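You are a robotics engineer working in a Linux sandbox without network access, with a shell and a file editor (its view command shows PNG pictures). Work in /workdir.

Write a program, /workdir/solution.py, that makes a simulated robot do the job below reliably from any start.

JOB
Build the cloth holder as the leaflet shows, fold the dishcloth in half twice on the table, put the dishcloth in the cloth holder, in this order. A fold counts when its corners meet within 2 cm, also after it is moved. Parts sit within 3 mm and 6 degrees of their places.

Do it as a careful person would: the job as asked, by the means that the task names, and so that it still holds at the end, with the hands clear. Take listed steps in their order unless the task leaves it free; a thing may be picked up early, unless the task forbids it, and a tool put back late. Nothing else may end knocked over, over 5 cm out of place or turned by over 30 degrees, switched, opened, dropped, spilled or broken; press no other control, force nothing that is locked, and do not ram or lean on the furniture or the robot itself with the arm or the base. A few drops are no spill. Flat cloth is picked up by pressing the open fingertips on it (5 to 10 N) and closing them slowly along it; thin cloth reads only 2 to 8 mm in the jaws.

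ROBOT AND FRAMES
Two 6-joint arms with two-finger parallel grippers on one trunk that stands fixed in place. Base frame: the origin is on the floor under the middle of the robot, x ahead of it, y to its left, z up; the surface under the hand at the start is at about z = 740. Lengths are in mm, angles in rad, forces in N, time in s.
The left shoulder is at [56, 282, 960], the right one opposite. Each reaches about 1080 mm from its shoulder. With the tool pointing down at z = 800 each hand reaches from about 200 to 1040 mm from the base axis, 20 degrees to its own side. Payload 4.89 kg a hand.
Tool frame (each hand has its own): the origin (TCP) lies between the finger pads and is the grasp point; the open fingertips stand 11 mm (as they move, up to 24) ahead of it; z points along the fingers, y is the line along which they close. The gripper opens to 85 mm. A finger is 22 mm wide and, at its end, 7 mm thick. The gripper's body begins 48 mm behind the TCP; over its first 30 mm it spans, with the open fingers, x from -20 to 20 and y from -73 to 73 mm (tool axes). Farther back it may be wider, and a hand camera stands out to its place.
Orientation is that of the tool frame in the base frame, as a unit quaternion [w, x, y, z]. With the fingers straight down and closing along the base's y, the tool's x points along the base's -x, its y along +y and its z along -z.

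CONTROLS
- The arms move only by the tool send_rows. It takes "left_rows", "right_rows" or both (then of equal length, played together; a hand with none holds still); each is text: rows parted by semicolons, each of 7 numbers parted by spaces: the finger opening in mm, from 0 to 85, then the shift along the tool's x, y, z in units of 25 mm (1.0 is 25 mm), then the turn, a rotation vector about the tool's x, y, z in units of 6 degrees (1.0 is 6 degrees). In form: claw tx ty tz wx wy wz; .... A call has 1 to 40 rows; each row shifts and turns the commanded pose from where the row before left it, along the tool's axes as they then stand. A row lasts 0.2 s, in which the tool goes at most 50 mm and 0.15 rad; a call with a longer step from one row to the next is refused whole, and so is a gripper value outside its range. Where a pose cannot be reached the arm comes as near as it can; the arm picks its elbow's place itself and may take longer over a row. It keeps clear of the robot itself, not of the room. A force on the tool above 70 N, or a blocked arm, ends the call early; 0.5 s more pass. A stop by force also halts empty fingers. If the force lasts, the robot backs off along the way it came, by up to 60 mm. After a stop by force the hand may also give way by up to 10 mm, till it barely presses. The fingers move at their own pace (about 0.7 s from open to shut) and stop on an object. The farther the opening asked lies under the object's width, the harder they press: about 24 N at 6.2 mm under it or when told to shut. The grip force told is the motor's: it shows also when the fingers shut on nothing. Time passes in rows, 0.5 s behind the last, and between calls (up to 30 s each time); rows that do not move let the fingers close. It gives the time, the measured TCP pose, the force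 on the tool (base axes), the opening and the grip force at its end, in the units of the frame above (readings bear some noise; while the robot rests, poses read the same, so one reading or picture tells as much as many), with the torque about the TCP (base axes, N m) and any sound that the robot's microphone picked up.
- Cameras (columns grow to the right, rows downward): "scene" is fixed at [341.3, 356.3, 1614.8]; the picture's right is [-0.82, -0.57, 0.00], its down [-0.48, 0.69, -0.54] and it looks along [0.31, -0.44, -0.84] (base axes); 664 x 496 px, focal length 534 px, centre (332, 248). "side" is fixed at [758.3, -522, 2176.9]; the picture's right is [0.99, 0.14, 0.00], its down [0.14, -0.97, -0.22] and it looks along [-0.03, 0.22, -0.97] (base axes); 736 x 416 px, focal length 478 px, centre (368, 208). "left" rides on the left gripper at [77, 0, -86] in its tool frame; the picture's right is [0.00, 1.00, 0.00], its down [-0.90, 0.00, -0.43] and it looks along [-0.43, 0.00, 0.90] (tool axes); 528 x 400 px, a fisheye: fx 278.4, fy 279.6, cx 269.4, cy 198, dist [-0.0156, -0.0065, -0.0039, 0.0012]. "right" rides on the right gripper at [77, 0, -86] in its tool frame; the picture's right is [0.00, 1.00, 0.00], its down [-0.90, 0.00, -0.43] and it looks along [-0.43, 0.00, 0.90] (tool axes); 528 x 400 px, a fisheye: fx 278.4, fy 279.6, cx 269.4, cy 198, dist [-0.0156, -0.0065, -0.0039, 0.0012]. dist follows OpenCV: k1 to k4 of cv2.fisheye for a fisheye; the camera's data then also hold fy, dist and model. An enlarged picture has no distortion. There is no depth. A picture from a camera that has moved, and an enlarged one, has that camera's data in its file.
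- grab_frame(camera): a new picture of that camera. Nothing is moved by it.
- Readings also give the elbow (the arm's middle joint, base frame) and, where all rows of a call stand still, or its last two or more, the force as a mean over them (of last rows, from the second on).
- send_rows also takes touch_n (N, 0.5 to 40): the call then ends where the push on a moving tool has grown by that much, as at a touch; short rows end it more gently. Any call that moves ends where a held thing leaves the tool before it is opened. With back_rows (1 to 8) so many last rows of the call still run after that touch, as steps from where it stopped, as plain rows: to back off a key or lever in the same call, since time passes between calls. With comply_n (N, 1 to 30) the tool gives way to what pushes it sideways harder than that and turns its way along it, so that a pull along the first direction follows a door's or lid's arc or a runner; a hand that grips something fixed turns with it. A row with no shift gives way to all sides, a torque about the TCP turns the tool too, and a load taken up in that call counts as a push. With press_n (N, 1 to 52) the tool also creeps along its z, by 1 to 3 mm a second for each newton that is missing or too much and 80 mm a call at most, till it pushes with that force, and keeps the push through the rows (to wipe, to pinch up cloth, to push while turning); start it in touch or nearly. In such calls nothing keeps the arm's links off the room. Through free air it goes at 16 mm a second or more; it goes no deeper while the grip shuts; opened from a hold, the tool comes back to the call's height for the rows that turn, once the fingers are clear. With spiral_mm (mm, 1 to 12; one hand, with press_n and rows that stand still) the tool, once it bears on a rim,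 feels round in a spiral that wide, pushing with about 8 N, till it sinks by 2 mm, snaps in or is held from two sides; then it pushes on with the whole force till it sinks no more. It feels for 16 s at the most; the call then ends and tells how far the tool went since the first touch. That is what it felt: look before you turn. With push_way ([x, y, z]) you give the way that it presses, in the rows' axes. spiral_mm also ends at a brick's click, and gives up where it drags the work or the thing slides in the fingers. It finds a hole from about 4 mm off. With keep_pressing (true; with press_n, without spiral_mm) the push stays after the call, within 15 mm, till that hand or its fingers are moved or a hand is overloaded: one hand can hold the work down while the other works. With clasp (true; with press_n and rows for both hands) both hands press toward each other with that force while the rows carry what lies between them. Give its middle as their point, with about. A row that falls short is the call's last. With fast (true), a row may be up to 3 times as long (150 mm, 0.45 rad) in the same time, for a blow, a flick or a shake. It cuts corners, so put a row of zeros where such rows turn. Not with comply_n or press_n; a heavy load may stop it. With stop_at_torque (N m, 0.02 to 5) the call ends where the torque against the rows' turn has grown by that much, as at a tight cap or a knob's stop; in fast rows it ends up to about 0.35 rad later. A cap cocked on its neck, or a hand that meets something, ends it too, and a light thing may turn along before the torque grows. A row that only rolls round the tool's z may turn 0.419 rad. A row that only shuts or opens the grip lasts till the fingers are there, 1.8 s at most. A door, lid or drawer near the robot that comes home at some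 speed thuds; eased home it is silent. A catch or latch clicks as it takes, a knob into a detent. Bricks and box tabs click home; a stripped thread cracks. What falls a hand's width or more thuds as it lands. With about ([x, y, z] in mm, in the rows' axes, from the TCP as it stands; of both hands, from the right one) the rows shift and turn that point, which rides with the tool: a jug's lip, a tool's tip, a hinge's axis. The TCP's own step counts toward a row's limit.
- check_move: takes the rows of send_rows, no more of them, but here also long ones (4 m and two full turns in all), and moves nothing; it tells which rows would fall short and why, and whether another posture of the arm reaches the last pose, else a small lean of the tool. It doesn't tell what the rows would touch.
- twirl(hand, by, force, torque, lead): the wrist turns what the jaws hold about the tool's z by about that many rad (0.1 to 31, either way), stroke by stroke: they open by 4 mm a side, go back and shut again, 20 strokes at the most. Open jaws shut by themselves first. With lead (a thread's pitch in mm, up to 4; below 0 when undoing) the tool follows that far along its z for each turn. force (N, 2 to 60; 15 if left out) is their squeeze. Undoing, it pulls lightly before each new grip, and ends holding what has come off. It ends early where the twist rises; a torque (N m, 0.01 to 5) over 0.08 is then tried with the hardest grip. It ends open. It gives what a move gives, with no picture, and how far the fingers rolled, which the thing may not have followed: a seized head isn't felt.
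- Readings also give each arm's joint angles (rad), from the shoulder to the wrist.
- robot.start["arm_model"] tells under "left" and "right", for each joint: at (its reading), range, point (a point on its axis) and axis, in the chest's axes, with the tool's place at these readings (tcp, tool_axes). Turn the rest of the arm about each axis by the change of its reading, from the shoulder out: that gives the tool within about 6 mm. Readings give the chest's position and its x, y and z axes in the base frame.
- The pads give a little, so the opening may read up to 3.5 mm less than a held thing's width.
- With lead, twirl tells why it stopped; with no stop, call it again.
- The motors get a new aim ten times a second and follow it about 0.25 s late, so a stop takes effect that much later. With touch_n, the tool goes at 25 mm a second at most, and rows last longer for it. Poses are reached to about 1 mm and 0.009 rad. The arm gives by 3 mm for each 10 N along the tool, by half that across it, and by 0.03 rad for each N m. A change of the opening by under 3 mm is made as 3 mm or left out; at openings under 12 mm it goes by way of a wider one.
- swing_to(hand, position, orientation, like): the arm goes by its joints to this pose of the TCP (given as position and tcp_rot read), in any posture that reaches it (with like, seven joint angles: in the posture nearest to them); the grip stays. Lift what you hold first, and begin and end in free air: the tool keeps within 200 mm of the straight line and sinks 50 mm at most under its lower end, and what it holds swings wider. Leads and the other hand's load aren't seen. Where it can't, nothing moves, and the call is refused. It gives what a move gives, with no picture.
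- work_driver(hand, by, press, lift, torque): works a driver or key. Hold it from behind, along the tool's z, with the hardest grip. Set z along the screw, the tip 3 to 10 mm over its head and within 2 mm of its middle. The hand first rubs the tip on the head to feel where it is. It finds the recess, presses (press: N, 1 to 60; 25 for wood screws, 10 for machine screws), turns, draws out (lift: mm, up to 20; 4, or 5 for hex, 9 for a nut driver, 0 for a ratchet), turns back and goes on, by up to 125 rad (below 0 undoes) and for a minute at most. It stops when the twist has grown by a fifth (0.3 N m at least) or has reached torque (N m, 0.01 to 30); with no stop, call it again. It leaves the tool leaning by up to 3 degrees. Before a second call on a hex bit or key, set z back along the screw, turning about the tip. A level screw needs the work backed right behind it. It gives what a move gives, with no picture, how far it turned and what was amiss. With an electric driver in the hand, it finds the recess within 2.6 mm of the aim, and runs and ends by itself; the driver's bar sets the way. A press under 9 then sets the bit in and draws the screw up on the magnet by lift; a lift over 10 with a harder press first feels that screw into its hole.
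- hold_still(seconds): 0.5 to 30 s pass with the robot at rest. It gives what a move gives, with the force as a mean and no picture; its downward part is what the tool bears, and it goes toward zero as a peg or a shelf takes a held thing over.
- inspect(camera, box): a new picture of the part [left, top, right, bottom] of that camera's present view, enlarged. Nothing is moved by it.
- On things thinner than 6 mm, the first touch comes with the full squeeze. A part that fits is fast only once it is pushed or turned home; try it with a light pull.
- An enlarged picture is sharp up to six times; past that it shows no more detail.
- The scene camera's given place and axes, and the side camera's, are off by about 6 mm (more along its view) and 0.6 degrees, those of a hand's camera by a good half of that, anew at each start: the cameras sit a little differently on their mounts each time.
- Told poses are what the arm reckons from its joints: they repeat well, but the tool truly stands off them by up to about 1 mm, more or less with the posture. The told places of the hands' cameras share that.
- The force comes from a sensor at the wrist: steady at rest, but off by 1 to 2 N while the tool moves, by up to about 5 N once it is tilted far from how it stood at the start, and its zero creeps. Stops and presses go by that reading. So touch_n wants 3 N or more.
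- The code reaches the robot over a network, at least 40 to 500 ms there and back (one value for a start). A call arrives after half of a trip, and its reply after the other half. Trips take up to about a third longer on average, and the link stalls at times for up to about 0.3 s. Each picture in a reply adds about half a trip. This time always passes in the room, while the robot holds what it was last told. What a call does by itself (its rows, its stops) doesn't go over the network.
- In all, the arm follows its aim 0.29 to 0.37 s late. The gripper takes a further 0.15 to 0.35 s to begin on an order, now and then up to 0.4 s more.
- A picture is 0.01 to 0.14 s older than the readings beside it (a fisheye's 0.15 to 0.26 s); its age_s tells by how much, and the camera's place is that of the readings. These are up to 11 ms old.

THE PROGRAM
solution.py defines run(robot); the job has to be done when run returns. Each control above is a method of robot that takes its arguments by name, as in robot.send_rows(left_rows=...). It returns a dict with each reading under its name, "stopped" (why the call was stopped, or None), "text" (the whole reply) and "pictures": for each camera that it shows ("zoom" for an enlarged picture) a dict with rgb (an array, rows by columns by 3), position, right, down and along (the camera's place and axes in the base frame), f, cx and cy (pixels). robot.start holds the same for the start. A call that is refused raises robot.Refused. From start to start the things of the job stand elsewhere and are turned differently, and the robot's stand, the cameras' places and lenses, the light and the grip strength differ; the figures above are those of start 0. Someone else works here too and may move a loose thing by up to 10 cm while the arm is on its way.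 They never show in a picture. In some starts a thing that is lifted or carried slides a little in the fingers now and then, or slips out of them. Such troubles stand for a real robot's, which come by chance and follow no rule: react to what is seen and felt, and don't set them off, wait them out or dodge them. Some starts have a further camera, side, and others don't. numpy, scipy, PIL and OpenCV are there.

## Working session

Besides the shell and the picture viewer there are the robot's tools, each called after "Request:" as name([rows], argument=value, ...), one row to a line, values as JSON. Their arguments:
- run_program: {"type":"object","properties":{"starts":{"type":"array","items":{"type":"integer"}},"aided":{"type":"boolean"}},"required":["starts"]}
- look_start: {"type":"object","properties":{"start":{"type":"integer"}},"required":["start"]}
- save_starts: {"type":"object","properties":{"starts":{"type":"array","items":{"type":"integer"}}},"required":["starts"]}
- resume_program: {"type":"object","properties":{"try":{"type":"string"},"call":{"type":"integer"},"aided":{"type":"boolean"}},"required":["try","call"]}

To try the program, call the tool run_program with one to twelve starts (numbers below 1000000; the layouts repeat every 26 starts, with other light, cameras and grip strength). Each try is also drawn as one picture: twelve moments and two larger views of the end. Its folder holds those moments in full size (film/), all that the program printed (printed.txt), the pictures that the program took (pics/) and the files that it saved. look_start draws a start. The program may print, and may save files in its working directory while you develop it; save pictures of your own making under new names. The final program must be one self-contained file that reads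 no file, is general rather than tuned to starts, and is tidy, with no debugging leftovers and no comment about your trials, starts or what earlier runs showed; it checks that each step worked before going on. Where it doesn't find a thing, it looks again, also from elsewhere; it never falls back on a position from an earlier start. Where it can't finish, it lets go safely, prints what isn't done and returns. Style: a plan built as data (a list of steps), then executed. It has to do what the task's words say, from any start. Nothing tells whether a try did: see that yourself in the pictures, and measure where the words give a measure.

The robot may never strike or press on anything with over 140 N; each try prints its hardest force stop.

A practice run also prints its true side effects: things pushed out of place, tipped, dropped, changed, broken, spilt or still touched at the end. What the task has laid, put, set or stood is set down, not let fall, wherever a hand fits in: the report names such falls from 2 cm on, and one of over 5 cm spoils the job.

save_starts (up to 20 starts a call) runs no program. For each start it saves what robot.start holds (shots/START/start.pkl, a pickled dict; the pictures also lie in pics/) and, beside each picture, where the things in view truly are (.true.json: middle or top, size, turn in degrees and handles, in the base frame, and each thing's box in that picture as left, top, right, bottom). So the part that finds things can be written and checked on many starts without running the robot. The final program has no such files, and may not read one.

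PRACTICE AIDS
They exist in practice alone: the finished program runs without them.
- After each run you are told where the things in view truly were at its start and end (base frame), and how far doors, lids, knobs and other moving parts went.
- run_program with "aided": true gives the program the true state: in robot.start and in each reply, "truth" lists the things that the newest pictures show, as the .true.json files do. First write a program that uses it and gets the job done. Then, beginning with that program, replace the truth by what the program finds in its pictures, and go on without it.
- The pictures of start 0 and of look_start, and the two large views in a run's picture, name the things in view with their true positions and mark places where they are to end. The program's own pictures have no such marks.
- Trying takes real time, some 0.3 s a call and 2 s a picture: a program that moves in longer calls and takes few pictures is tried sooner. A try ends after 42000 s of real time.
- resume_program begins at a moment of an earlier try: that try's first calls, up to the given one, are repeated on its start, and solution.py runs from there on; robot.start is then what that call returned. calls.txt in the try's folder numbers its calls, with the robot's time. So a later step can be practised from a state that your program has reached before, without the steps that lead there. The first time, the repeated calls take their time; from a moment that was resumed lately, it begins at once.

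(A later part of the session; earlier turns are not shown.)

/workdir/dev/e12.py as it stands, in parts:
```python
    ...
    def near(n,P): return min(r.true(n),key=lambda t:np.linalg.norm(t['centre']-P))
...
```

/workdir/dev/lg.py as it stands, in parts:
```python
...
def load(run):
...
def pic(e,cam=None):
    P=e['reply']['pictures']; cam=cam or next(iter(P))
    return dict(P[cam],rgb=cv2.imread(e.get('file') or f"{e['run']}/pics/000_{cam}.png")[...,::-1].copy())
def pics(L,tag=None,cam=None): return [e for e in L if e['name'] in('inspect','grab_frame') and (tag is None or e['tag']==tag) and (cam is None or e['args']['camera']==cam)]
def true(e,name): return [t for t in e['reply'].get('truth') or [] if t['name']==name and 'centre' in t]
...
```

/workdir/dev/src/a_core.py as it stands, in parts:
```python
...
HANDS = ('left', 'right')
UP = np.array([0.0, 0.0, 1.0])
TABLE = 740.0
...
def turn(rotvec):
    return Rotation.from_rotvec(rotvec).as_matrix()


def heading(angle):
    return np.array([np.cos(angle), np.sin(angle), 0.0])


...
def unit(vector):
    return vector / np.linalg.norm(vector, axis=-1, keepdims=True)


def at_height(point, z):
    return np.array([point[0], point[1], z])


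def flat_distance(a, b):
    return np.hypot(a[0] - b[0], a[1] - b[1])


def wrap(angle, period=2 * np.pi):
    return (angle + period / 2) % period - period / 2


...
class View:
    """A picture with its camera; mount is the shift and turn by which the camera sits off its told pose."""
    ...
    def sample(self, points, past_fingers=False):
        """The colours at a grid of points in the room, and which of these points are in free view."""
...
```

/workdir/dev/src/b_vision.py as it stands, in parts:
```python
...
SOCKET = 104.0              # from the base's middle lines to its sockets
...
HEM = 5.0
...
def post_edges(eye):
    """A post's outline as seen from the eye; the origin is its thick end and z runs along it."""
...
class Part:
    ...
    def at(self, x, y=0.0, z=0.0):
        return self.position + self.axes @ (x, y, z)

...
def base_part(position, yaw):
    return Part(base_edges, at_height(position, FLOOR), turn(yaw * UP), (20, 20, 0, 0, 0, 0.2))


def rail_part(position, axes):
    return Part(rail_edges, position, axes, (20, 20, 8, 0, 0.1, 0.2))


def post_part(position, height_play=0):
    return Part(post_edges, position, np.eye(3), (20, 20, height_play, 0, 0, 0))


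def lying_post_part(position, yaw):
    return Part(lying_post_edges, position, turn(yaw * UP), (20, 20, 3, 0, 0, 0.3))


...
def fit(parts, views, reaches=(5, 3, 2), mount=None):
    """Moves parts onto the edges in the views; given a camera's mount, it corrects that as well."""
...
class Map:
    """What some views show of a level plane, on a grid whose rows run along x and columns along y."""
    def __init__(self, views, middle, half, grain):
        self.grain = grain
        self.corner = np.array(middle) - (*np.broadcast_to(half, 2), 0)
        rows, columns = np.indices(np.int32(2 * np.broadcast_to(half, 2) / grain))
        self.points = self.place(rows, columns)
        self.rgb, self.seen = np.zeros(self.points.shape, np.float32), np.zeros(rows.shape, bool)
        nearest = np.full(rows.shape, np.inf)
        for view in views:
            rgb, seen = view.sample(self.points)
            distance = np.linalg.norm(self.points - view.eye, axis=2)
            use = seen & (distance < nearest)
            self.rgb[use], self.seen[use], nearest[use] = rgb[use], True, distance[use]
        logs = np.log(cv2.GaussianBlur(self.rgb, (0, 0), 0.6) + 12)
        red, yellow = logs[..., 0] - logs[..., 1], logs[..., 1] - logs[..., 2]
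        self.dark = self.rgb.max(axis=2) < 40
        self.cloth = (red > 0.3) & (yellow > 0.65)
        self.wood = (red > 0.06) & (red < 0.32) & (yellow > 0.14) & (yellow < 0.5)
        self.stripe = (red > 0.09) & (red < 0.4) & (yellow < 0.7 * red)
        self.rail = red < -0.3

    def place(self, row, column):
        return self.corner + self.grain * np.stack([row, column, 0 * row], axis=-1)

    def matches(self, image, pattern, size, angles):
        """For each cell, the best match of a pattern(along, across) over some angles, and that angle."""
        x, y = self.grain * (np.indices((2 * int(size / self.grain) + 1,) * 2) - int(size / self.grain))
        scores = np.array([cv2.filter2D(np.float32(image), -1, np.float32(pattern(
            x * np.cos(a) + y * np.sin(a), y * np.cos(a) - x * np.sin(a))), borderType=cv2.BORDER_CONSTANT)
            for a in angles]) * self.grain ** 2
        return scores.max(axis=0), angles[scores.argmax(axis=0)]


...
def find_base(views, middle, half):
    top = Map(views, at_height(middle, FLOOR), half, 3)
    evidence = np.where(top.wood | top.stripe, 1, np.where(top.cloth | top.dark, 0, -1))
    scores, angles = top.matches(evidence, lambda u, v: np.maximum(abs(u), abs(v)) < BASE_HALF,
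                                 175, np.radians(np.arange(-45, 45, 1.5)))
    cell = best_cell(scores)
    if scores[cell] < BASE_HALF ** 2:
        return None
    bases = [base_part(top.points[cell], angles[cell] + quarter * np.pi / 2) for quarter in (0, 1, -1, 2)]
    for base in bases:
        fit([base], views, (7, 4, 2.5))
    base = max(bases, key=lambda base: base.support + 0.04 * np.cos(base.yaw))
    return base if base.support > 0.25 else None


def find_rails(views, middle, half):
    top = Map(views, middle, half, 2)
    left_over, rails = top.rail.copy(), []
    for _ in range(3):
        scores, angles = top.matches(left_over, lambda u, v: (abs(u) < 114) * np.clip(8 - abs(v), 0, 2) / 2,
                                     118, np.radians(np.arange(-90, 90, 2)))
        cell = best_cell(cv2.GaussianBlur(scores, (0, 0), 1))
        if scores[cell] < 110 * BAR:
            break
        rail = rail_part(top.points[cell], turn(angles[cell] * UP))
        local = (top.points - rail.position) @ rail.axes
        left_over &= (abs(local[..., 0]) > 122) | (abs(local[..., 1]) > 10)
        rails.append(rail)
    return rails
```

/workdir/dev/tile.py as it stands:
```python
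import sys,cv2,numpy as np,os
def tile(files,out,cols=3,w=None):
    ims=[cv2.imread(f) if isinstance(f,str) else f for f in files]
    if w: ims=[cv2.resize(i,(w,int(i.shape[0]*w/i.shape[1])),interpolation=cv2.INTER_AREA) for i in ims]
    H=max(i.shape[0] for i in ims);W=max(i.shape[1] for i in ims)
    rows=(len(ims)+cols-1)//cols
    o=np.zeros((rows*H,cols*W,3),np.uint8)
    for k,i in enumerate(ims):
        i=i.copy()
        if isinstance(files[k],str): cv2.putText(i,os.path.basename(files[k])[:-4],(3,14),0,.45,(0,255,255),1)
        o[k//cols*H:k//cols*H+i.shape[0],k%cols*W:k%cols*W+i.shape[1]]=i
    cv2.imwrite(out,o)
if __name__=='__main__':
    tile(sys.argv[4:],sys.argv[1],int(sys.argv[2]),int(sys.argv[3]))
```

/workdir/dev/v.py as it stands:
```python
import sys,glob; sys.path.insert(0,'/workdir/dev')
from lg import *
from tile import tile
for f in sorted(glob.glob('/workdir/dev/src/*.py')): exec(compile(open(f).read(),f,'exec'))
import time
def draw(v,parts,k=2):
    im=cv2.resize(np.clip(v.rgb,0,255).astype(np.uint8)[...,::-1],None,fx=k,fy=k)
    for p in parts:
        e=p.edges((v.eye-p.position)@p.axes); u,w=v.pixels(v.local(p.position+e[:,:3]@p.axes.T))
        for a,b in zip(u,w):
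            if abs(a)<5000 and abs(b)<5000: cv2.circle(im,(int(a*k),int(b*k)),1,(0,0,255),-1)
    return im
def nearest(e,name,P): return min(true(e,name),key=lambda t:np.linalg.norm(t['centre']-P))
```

View /workdir/view/a.png

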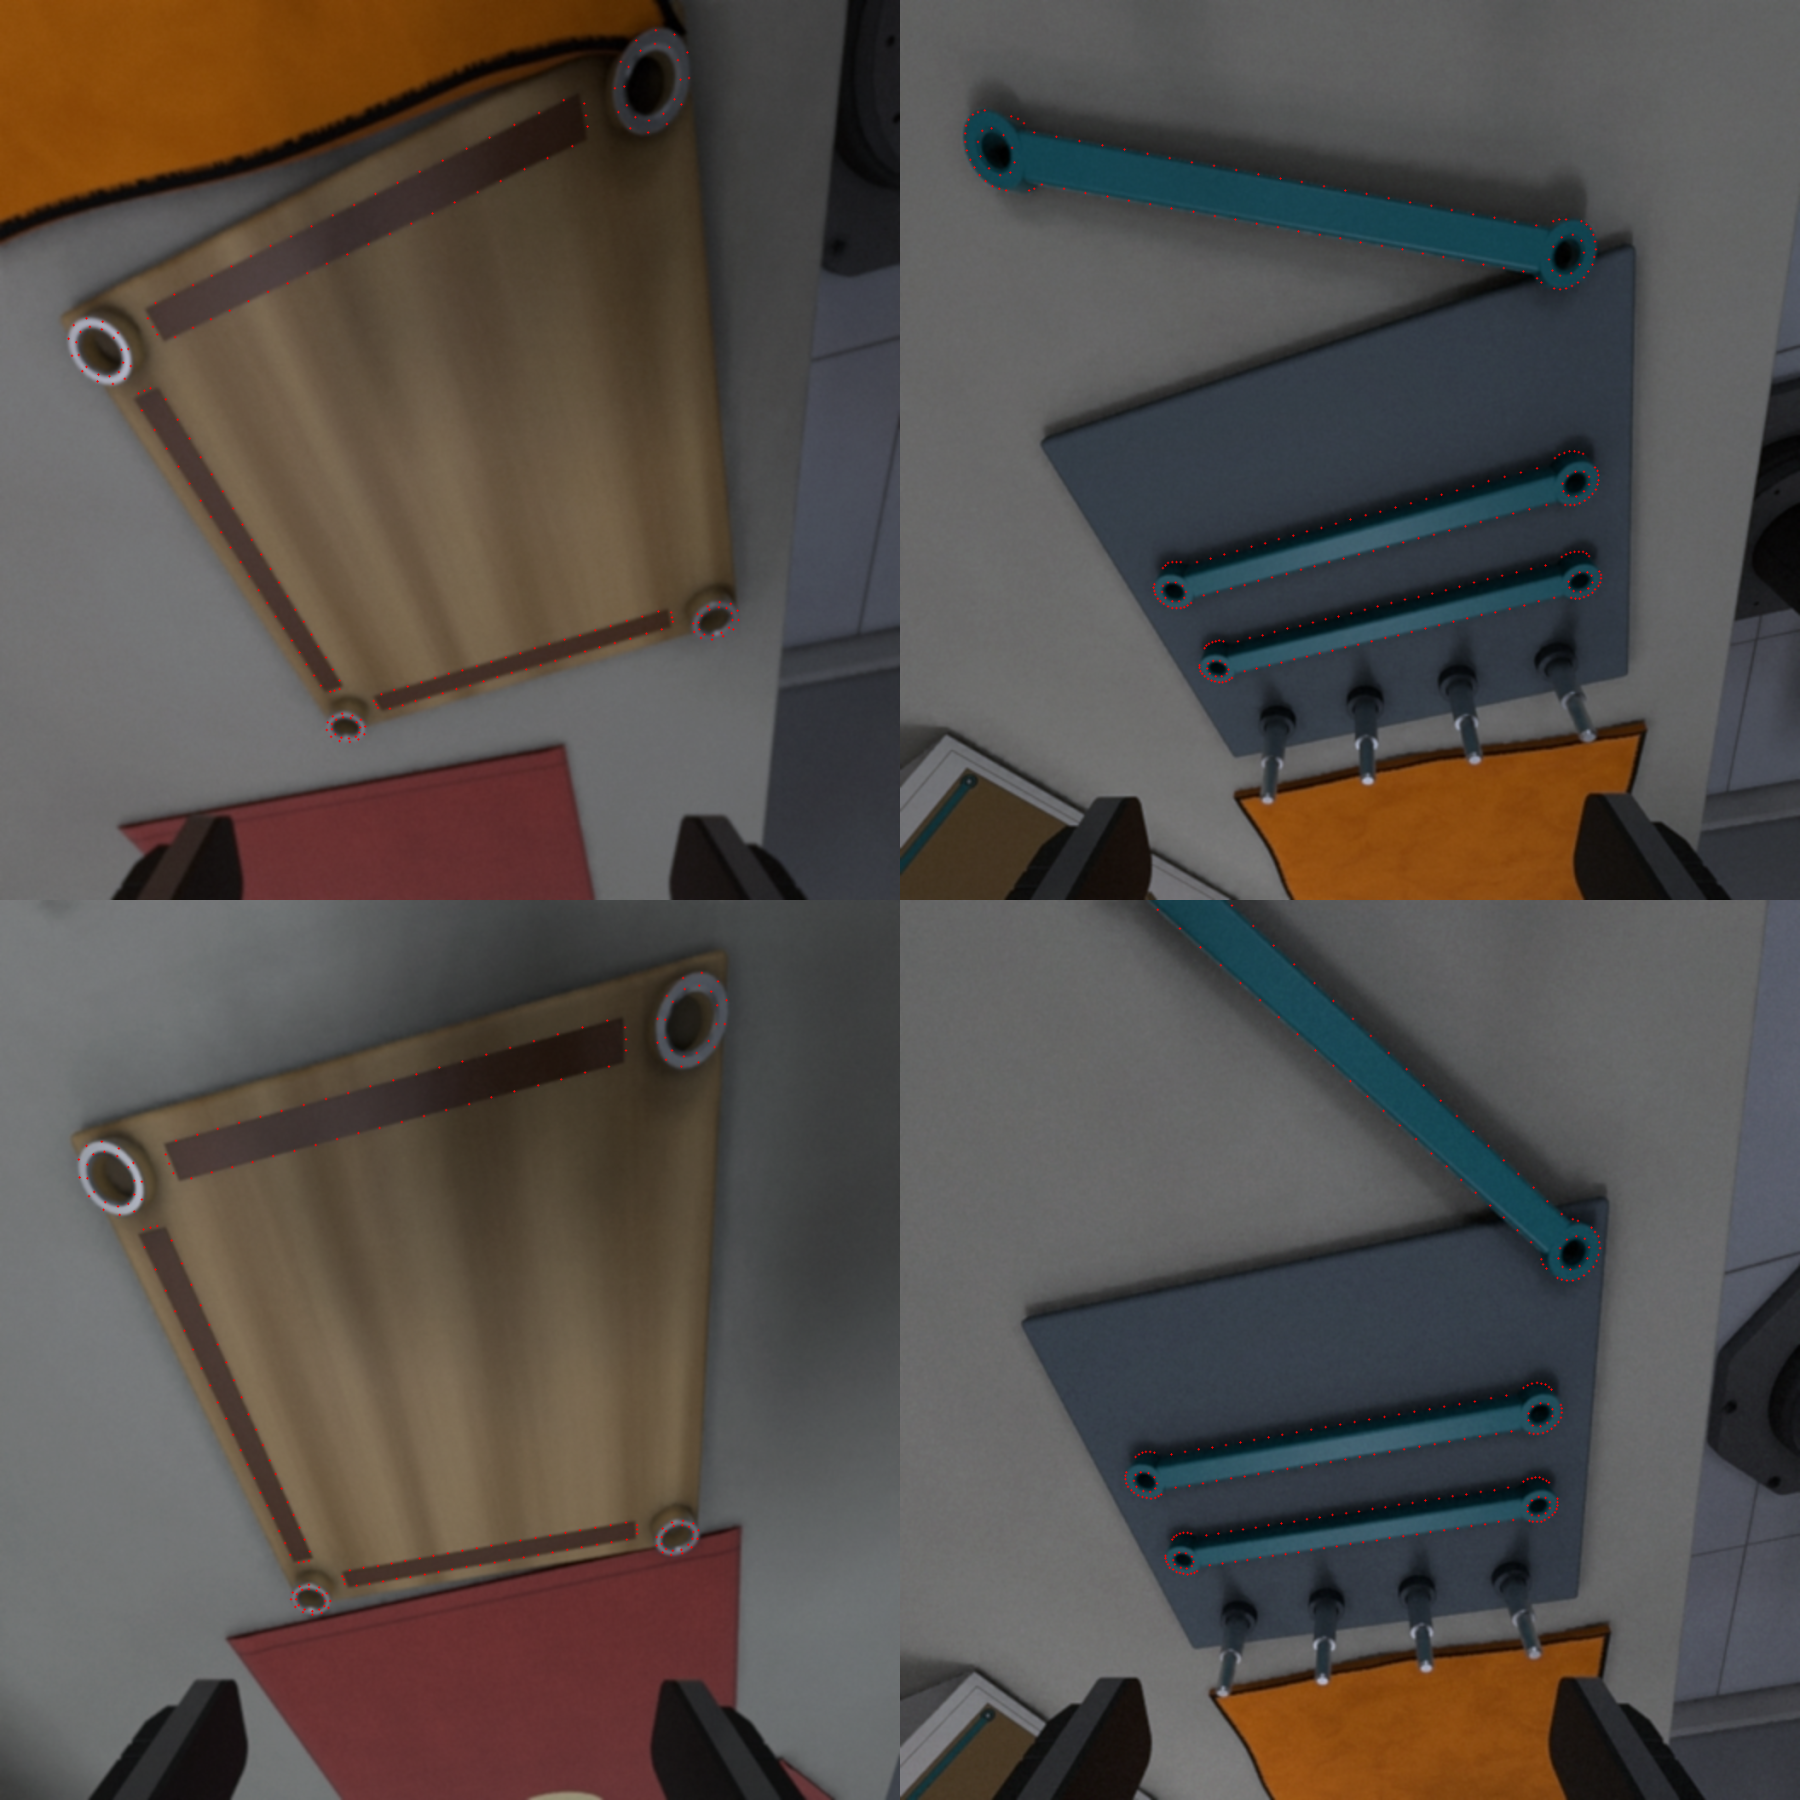

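```bash
cd /workdir/dev && python3 - <<'E'
s=open('src/b_vision.py').read()
s=s.replace('''    bases = [base_part(top.points[cell], angles[cell] + quarter * np.pi / 2) for quarter in (0, 1, -1, 2)]
    for base in bases:
        fit([base], views, (7, 4, 2.5))
    base = max(bases, key=lambda base: base.support + 0.04 * np.cos(base.yaw))
    return base if base.support > 0.25 else None
''','''    near = Map(views, top.points[cell], 180, 1.5)

    def bare_front(yaw):
        u, v, _ = np.moveaxis((near.points - top.points[cell]) @ turn(yaw * UP), -1, 0)
        band = (abs(u + SOCKET) < 9) & (abs(v) < 80)
        return near.wood[band].mean() - 2 * near.stripe[band].mean() + 0.1 * np.cos(yaw)

    base = base_part(top.points[cell], max(angles[cell] + np.arange(-1, 3) * np.pi / 2, key=bare_front))
    fit([base], views, (7, 4, 2.5))
    return base if base.support > 0.2 else None
''')
s=s.replace("(20, 20, 8, 0, 0.1, 0.2)","(20, 20, 8, 0.05, 0.1, 0.2)")
s=s.replace('''        """For each cell, the best match of a pattern(along, across) over some angles, and that angle."""''','''        """For each cell, the best match of a pattern(along, across) with an image(angle), and that angle."""''')
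s=s.replace("cv2.filter2D(np.float32(image),","cv2.filter2D(np.float32(image(a)),")
s=s.replace("top.matches(evidence,","top.matches(lambda _: evidence,").replace("top.matches(left_over,","top.matches(lambda _: left_over,")
s=s.replace("        self.rail = red < -0.3\n","        self.rail = red < -0.3\n        self.grey = (abs(red) < 0.2) & (abs(yellow) < 0.3)\n        self.table = (abs(red) < 0.06) & (abs(yellow) < 0.08) & ~self.dark\n")
s+='''

def peaks(scores, least, spacing, count):
    """The cells of the highest local maxima of a score."""
    cells = np.argwhere((scores >= cv2.dilate(scores, np.ones((spacing, spacing)))) & (scores > least))
    return sorted(map(tuple, cells), key=lambda cell: -scores[cell])[:count]


def find_standing_posts(views, middle, half):
    """Posts that stand on the level of a point, the clearest first."""
    top = Map(views, middle, half, 1.5)
    edges = post_edges(heading(0))
    scores, counts = np.zeros(top.seen.shape), np.zeros(top.seen.shape)
    for view in views:
        front = unit((view.eye - top.points) * (1, 1, 0) + 1e-6)
        frames = np.stack([front, np.cross(UP, front), np.broadcast_to(UP, front.shape)], axis=-1)
        for edge in edges:
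            (inside, seen), (outside, _) = (view.sample(top.points + frames @ (edge[:3] + side * edge[3:6]))
                                            for side in (-1.1, 1.1))
            step = inside - outside
            contrast = step @ edge[6:] if edge[6:].any() else np.abs(step).mean(axis=2)
            scores += seen * np.tanh(contrast / 15)
            counts += seen
    scores /= np.maximum(counts, 0.7 * len(views) * len(edges))
    posts = [post_part(top.points[cell], 8) for cell in peaks(scores, 0.45, 15, 8)]
    for post in posts:
        fit([post], views, (2.5, 2))
    return sorted((post for post in posts if post.support > 0.5), key=lambda post: -post.support)


def find_lying_posts(views, middle, half):
    """Posts that lie near a point, the clearest first."""
    top = Map(views, at_height(middle, TABLE + 14), half, 1)
    slopes = np.gradient(cv2.GaussianBlur(top.rgb, (0, 0), 0.8), axis=(0, 1))
    grain = np.mean((slopes[0] + 1j * slopes[1]) ** 2, axis=2)
    grain /= abs(grain) + 9

    def pattern(u, v):
        body = (abs(u) < 32) & (abs(v) < np.where(u < 6, 8, 5.5))
        return body - 1.5 * ((abs(abs(u) - 43) < 9) & (abs(v) < 8))

    scores, angles = top.matches(lambda a: -np.real(grain * np.exp(-2j * a)), pattern,
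                                 54, np.radians(np.arange(0, 360, 6)))
    scores *= cv2.blur(np.float32(top.grey & ~top.dark), (5, 5)) > 0.3
    posts = []
    for cell in peaks(scores, 250, 17, 6):
        guesses = [lying_post_part(top.points[cell] - shift * heading(yaw), yaw)
                   for yaw in angles[cell] + (0, np.pi) for shift in (30, 38)]
        for guess in guesses:
            fit([guess], views, (4, 2.5, 2))
        posts.append(max(guesses, key=lambda guess: guess.support))
    return sorted((post for post in posts if post.support > 0.5), key=lambda post: -post.support)


def find_table_edge(views, behind):
    """The x of the table's front edge before a point on the table."""
    top = Map(views, at_height(behind - (150, 0, 0), TABLE), (150, 200), 1)
    share = top.table.sum(axis=1) / np.maximum(top.seen.sum(axis=1), 50)
    in_view = top.seen.sum(axis=1) > 100
    rise = np.convolve(share, np.repeat([1, -1], 8) / 8, 'same') * (np.convolve(in_view, np.ones(17), 'same') > 16)
    return top.points[rise.argmax(), 0, 0] if rise.max() > 0.3 else None


class Sheet:
    """The top layer of the cloth; its corners are near left, near right, far right and far left."""

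    def __init__(self, outline):
        self.outline = outline
        yaw = wrap(np.radians(cv2.minAreaRect(np.float32(outline[:, :2]))[2]), np.pi / 2)
        self.corners = np.array([self.corner(turn(yaw * UP) * (x, y, 1))
                                 for x, y in ((-1, 1), (-1, -1), (1, -1), (1, 1))])
        self.middle = self.corners.mean(axis=0)
        self.depth = flat_distance(self.corners[:2].mean(axis=0), self.corners[2:].mean(axis=0))
        self.width = flat_distance(self.corners[1:3].mean(axis=0), self.corners[::3].mean(axis=0))

    def corner(self, outward):
        """Where the outer sides of the hem meet, at the corner that lies along two outward axes."""
        local = self.outline @ outward
        rough = local[np.argmax(local[:, 0] + local[:, 1])]
        back = rough - local
        lines = []
        for axis in (0, 1):
            run, depth = back[:, 1 - axis], back[:, axis]
            use = (run > 5) & (run < 40) & (abs(depth) < 0.7 * run)
            lines.append(np.polyfit(run[use], depth[use] - HEM, 1) if use.sum() > 8 else (0, -HEM))
        meeting = np.linalg.solve([[1, -lines[0][0]], [-lines[1][0], 1]], [lines[0][1], lines[1][1]])
        return outward @ (rough - (*meeting, 0))


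def find_cloth(views, middle, half):
    """The cloth's top layer at the level of a point, if all of it is in view."""
    top = Map(views, middle, half, 1)
    mask = cv2.morphologyEx(np.uint8(top.cloth), cv2.MORPH_OPEN, np.ones((5, 5)))
    outline = max(cv2.findContours(mask, cv2.RETR_EXTERNAL, cv2.CHAIN_APPROX_NONE)[0],
                  key=cv2.contourArea, default=None)
    if outline is None or cv2.contourArea(outline) < 80 ** 2:
        return None
    columns, rows = outline[:, 0].T
    inside = cv2.erode(np.uint8(top.seen), np.ones((5, 5)), borderValue=0)
    return Sheet(top.points[rows, columns]) if inside[rows, columns].all() else None
'''
open('src/b_vision.py','w').write(s)
E
cat > t3.py <<'E'
from v import *
cal=pickle.load(open('cal.pkl','rb')); ims=[]
for s in cal:
    L=load(f'017_start{s}'); M,W=cal[s]; t0=time.time()
    V=lambda e:View(pic(e),M[e['args']['camera']],W[e['args']['camera']])
    O={h:pics(L,'over',h)[0] for h in HANDS}
    b=find_base([V(O['left'])],(750,150,0),(350,400)); t=true(O['left'],'cloth holder')[0]
    T=true(O['left'],'dishcloth')[0]; c=np.array(T['centre']); tb=[t for t in O['left']['reply']['truth'] if t['name']=='table'][0]['top'][0]-390
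    S=find_cloth([V(O['left'])],at_height(c,745),250)
    print(s,round(np.degrees(b.yaw)-90-t['yaw'],1),'edge',find_table_edge([V(o) for o in O.values()],c),tb,'cloth',*(S.corners-T['own_corners'])[:,:2] if S else [None])
    E=pics(L,'posts'); P=np.mean([t['centre'] for t in true(E[0],'corner post')],0)
    for EE in (E[:1],E[1:],E,pics(L,'calib','right')[:1]):
        print('   st',*[f"{p.at(0,0,34)-nearest(E[0],'corner post',p.position)['centre']}{p.support:.2f}" for p in find_standing_posts([V(e) for e in EE],at_height(P,750),150)])
    E=pics(L,'oncloth')
    for EE in (E[:1],E):
        print('   ly',*[f"{p.at(34)-nearest(E[0],'corner post',p.at(34))['centre']}{p.support:.2f}" for p in find_lying_posts([V(e) for e in EE],c,200)])
    print(round(time.time()-t0,1),{(tuple(t['centre']-c.round()),t['yaw']) for e in L for t in true(e,'cloth holder leaflet')})
E
python3 t3.py
```

```text
26 -0.7 edge 546.0 555.0 cloth [-10.1  -6.3] [-3.7 -1. ] [-0.4  1.3] [-0.4  5.2]
   st [-0.3  0.6 -1.6]0.92 [-2.   0.9  1.1]0.85 [-1.   1.6  0.1]0.83 [-0.8  1.3 -1.1]0.77
   st [-0.8 -0.2  0.1]0.83 [-0.6 -0.1 -0.7]0.81 [-0.5 -0.1  0.6]0.77 [-0.5  1.1 -1.3]0.75
   st [ 0.1  0.6 -2.1]0.88 [-0.2  0.9 -2.1]0.86 [-0.7  1.6 -2.4]0.79 [-0.4  1.3 -2.3]0.78
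   st [ 0.3 -0.3  1.6]0.81 [-0.  -0.2  0.8]0.79 [ 0.  -0.1  0. ]0.77 [ 0.7  0.7 -0.1]0.75
   ly [-2.2  1.5  4.5]0.70 [ 0.5 -1.   1.8]0.65 [-3.   3.5  2.8]0.60
   ly [-2.7  4.   3. ]0.60 [-2.2  1.3 -3.6]0.60
5.8 {((np.float64(317.0), np.float64(-12.0), np.float64(125.0)), -96.0)}
35 -0.0 edge 545.0 555.0 cloth [-2.5  0.7] [-1.6 -2.8] [ 4.6 -0.5] [ 3.  -0.3]
   st [-1.  -0.3  2.8]0.92 [-1.  -0.1  4.2]0.88 [-0.3  0.2  7. ]0.81 [-0.7  0.   4.7]0.79
   st [ 0.2 -1.   5. ]0.83 [-0.1 -0.9  4.1]0.83 [-0.1 -0.8  3.2]0.81 [0.1 0.2 3. ]0.79
   st [ 0.5 -0.3  1.5]0.91 [0.1 0.1 2.5]0.83 [ 0.3 -0.1  2.1]0.83 [0.  0.2 2.8]0.81
   st [ 0.8 -0.8  4.7]0.83 [ 1.2 -0.3  1.8]0.79 [1.1 0.1 3.2]0.79 [ 0.2 -1.2  5. ]0.77
   ly [ 0.7 -0.8  2.5]0.65 [-4.   0.5  8.7]0.56
   ly [-0.6 -1.1  5.9]0.70 [ 1.4 -1.   1.3]0.60 [-28.4 -38.4   5.2]0.57
5.7 {((np.float64(355.0), np.float64(30.0), np.float64(130.0)), -104.0)}
40 -0.4 edge 443.0 455.0 cloth [-0.9 -3.5] [-4.2 -3. ] [-2.3 -2.2] [ 1.  -0.7]
   st [-1.6  0.1  1.7]0.92 [-0.9  0.3  1.5]0.83 [ 1.2  0.1 -2.7]0.81 [-0.9  0.2  1. ]0.79
   st [-0.7 -0.4  0.9]0.83 [-0.9 -0.3  0.7]0.83 [-0.6  0.1 -0.3]0.79 [-0.6 -0.1  0.2]0.73
   st [-0.6  0.1 -0. ]0.89 [-0.6  0.1 -0.3]0.83 [-0.6  0.2 -0.2]0.82 [-0.7  0.3 -0.4]0.78
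   st [-0.6 -0.3  0.5]0.85 [-0.4  0.4 -1.2]0.79 [-0.3  0.5 -1.5]0.77 [-0.5 -0.   0.1]0.73
   ly [-1.7  1.1  1. ]0.56 [ 0.6 -0.8 -2.3]0.53
   ly [-1.1 -1.2  2. ]0.63 [-0.6  0.9 -2. ]0.59 [ 4.1 -1.1 -4.8]0.51
5.7 {((np.float64(322.0), np.float64(-42.0), np.float64(130.0)), -69.0)}
45 0.7 edge 597.0 605.0 cloth [-0.9 -0.1] [  2.6 -10.6] [ 5.5 -0.3] [4.3 4.5]
   st [-0.6  0.  -0.3]0.96 [-1.1 -0.5  1.2]0.88 [ 0.2  0.3 -0.4]0.85 [ 0.2 -0.1 -1. ]0.83
   st [ 0.4 -0.8 -0.2]0.83 [ 0.2 -0.9 -0.9]0.83 [ 0.3 -0.1 -1.5]0.81 [ 0.7  0.1 -1. ]0.75
   st [ 0.3 -0.6 -1.4]0.88 [ 0.3 -0.1 -1.3]0.86 [ 0.4 -0.1 -1.6]0.84 [ 0.4  0.4 -1.8]0.78
   st [ 0.6 -1.   2. ]0.81 [ 0.8 -0.5 -1.2]0.75 [ 0.9 -0.1 -1.6]0.73
   ly [ 4.9  2.2 -5.6]0.58 [ 1.4 -3.  -0.4]0.58 [ 2.3  1.3 -7.4]0.53
   ly [-95.3 -32.4   2.2]0.55 [ 3.1 -0.8 -3.2]0.53 [ 1.4 -2.9  0.4]0.52 [ 4.8 -2.2 -0.7]0.52
5.6 {((np.float64(340.0), np.float64(115.0), np.float64(128.0)), -93.0)}
49 0.3 edge 440.0 455.0 cloth [-3.5  1.6] [-0.3 -3.6] [6.3 0.9] [14.9 -1.4]
   st [-2.1  0.5  5.3]0.83 [-0.9 -0.4  6.5]0.81 [-1.3  0.1  4.9]0.81 [-1.9  1.   3.8]0.75
   st [-0.2 -1.5  3.3]0.83 [-1.2 -1.4  5.5]0.77 [-1.3 -0.3  4.3]0.77 [-0.4 -1.9  5.5]0.75
   st [-0.6 -0.4  1.3]0.80 [-0.2  0.5  1.7]0.76 [-0.4  0.   1.7]0.75 [0.1 1.  1.4]0.74
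   st [-2.3 -0.3  4.8]0.75 [-1.9 -1.5  6.5]0.75 [-2.6  0.4  4.3]0.73 [-1.2 -1.4  5. ]0.71
   ly [ 2.5  1.5 -4.4]0.65 [-2.5 -0.1  3.3]0.63 [-4.2  1.7  6.2]0.53
   ly [-1.2 -1.   2.1]0.54 [-0.3 -3.   3.4]0.52
6.1 {((np.float64(364.0), np.float64(133.0), np.float64(125.0)), -72.0)}
33 -0.8 edge 545.0 555.0 cloth [-3.4  2.2] [-3.3  1.3] [-4.6 -1.6] [ 2.  -0.1]
   st [-0.8  0.9  2.8]0.88 [-0.3 -0.2  0.5]0.85 [-0.7  0.9  1.6]0.83 [-1.2  0.9  2.4]0.83
   st [-0.3  0.6  1.6]0.90 [-0.6 -0.7  1.7]0.88 [-0.5  0.4  1.9]0.83 [-0.3  1.5 -0.2]0.75
   st [-0.6  1.   0.7]0.89 [-0.  -0.2  0.4]0.88 [-0.2  0.9  0.8]0.83 [-0.4  0.9  0.7]0.80
   st [ 1.3  0.7 -0.7]0.83 [0.3 0.7 1.8]0.79 [0.3 0.8 1.4]0.77 [0.2 0.6 2. ]0.75
   ly [-2.5 -0.1  5. ]0.86 [-2.5  0.2  7.9]0.72 [-3.1  1.6 -3.7]0.58 [ 1.2  0.3 -4.4]0.58
   ly [-1.2  0.3  1.9]0.59 [ 0.7 -0.1  0.9]0.56
7.6 {((np.float64(319.0), np.float64(-44.0), np.float64(130.0)), -97.0)}
43 0.2 edge 593.0 605.0 cloth [-2.7  1.5] [-0.6 -2.8] [ 1.4 -0.9] [1.7 0.5]
   st [-0.2 -0.9  2.1]0.90 [-1.7  0.4  2.8]0.85 [-0.3  0.2  0.7]0.79 [-1.2  0.5  2.2]0.73
   st [-0.7 -0.5  1.3]0.83 [0.5 0.1 0.1]0.81 [-0.2 -0.8  1.6]0.79 [ 0.1 -1.6  0.8]0.75
   st [-0.1 -0.9 -0.4]0.81 [-0.1  0.2 -0.1]0.81 [-0.2  0.3 -0.1]0.80 [ 0.8  0.4 -0.4]0.74
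   st [-0.9 -0.2  1.6]0.83 [-1.   0.4  0.7]0.81 [ 0.4  1.1 -0.6]0.81 [-0.5 -2.2  3.4]0.77
   ly [-7.8  1.  10.9]0.79 [ 0.1 -0.1  0.8]0.56 [-1.8 -4.2 -1.3]0.53
   ly [-0.1 -1.6  0. ]0.71 [ 2.4 -0.3 -2.6]0.62 [ 0.9 -0.5 -0.7]0.56
6.1 {((np.float64(360.0), np.float64(0.0), np.float64(130.0)), -79.0)}
44 -0.1 edge 445.0 455.0 cloth [-3.4  1.4] [-4.3  0. ] [-1.2  0.2] [1.6 1.2]
   st [ 0.5 -0.1 -1. ]0.96 [-0.2 -0.5 -0.2]0.90 [-0.2 -1.2 -0.8]0.85 [ 0.6 -0.8 -2.7]0.81
   st [-0.4 -1.  -0.6]0.85 [ 0.4  0.2 -1.5]0.85 [-0.3 -0.5 -0.7]0.83 [-0.6 -1.2 -1. ]0.79
   st [ 0.  -0.1 -0.6]0.91 [-0.2 -0.5 -0.3]0.88 [-0.4 -1.2 -0.7]0.84 [-0.3 -0.9 -0.4]0.80
   st [-0.5  0.8 -2.7]0.83 [-1.1 -0.2 -1.4]0.81 [-1.2 -0.8 -0.9]0.77 [ 0.6  1.9 -4.1]0.71
   ly [-2.7  1.1  5.4]0.72 [ 0.  -1.6  4.3]0.51
   ly [-0.6 -1.8  0.8]0.68
5.8 {((np.float64(306.0), np.float64(101.0), np.float64(130.0)), -93.0)}
```

```bash
cd /workdir/dev && cat > t4.py <<'E'
from v import *
cal=pickle.load(open('cal.pkl','rb')); ims=[]
for s in (40,45,49,35):
    L=load(f'017_start{s}'); M,W=cal[s]; t0=time.time()
    V=lambda e:View(pic(e),M[e['args']['camera']],W[e['args']['camera']])
    O={h:pics(L,'over',h)[0] for h in HANDS}; c=np.array(true(O['left'],'dishcloth')[0]['centre'])
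    m=Map([V(o) for o in O.values()],at_height(c,742),(280,650),1.3); ims.append(np.clip(m.rgb*1.3,0,255).astype(np.uint8)[::-1,::-1,::-1])
tile(ims,'../view/a.png',2)
E
python3 t4.py
```

```text
(no output)
```

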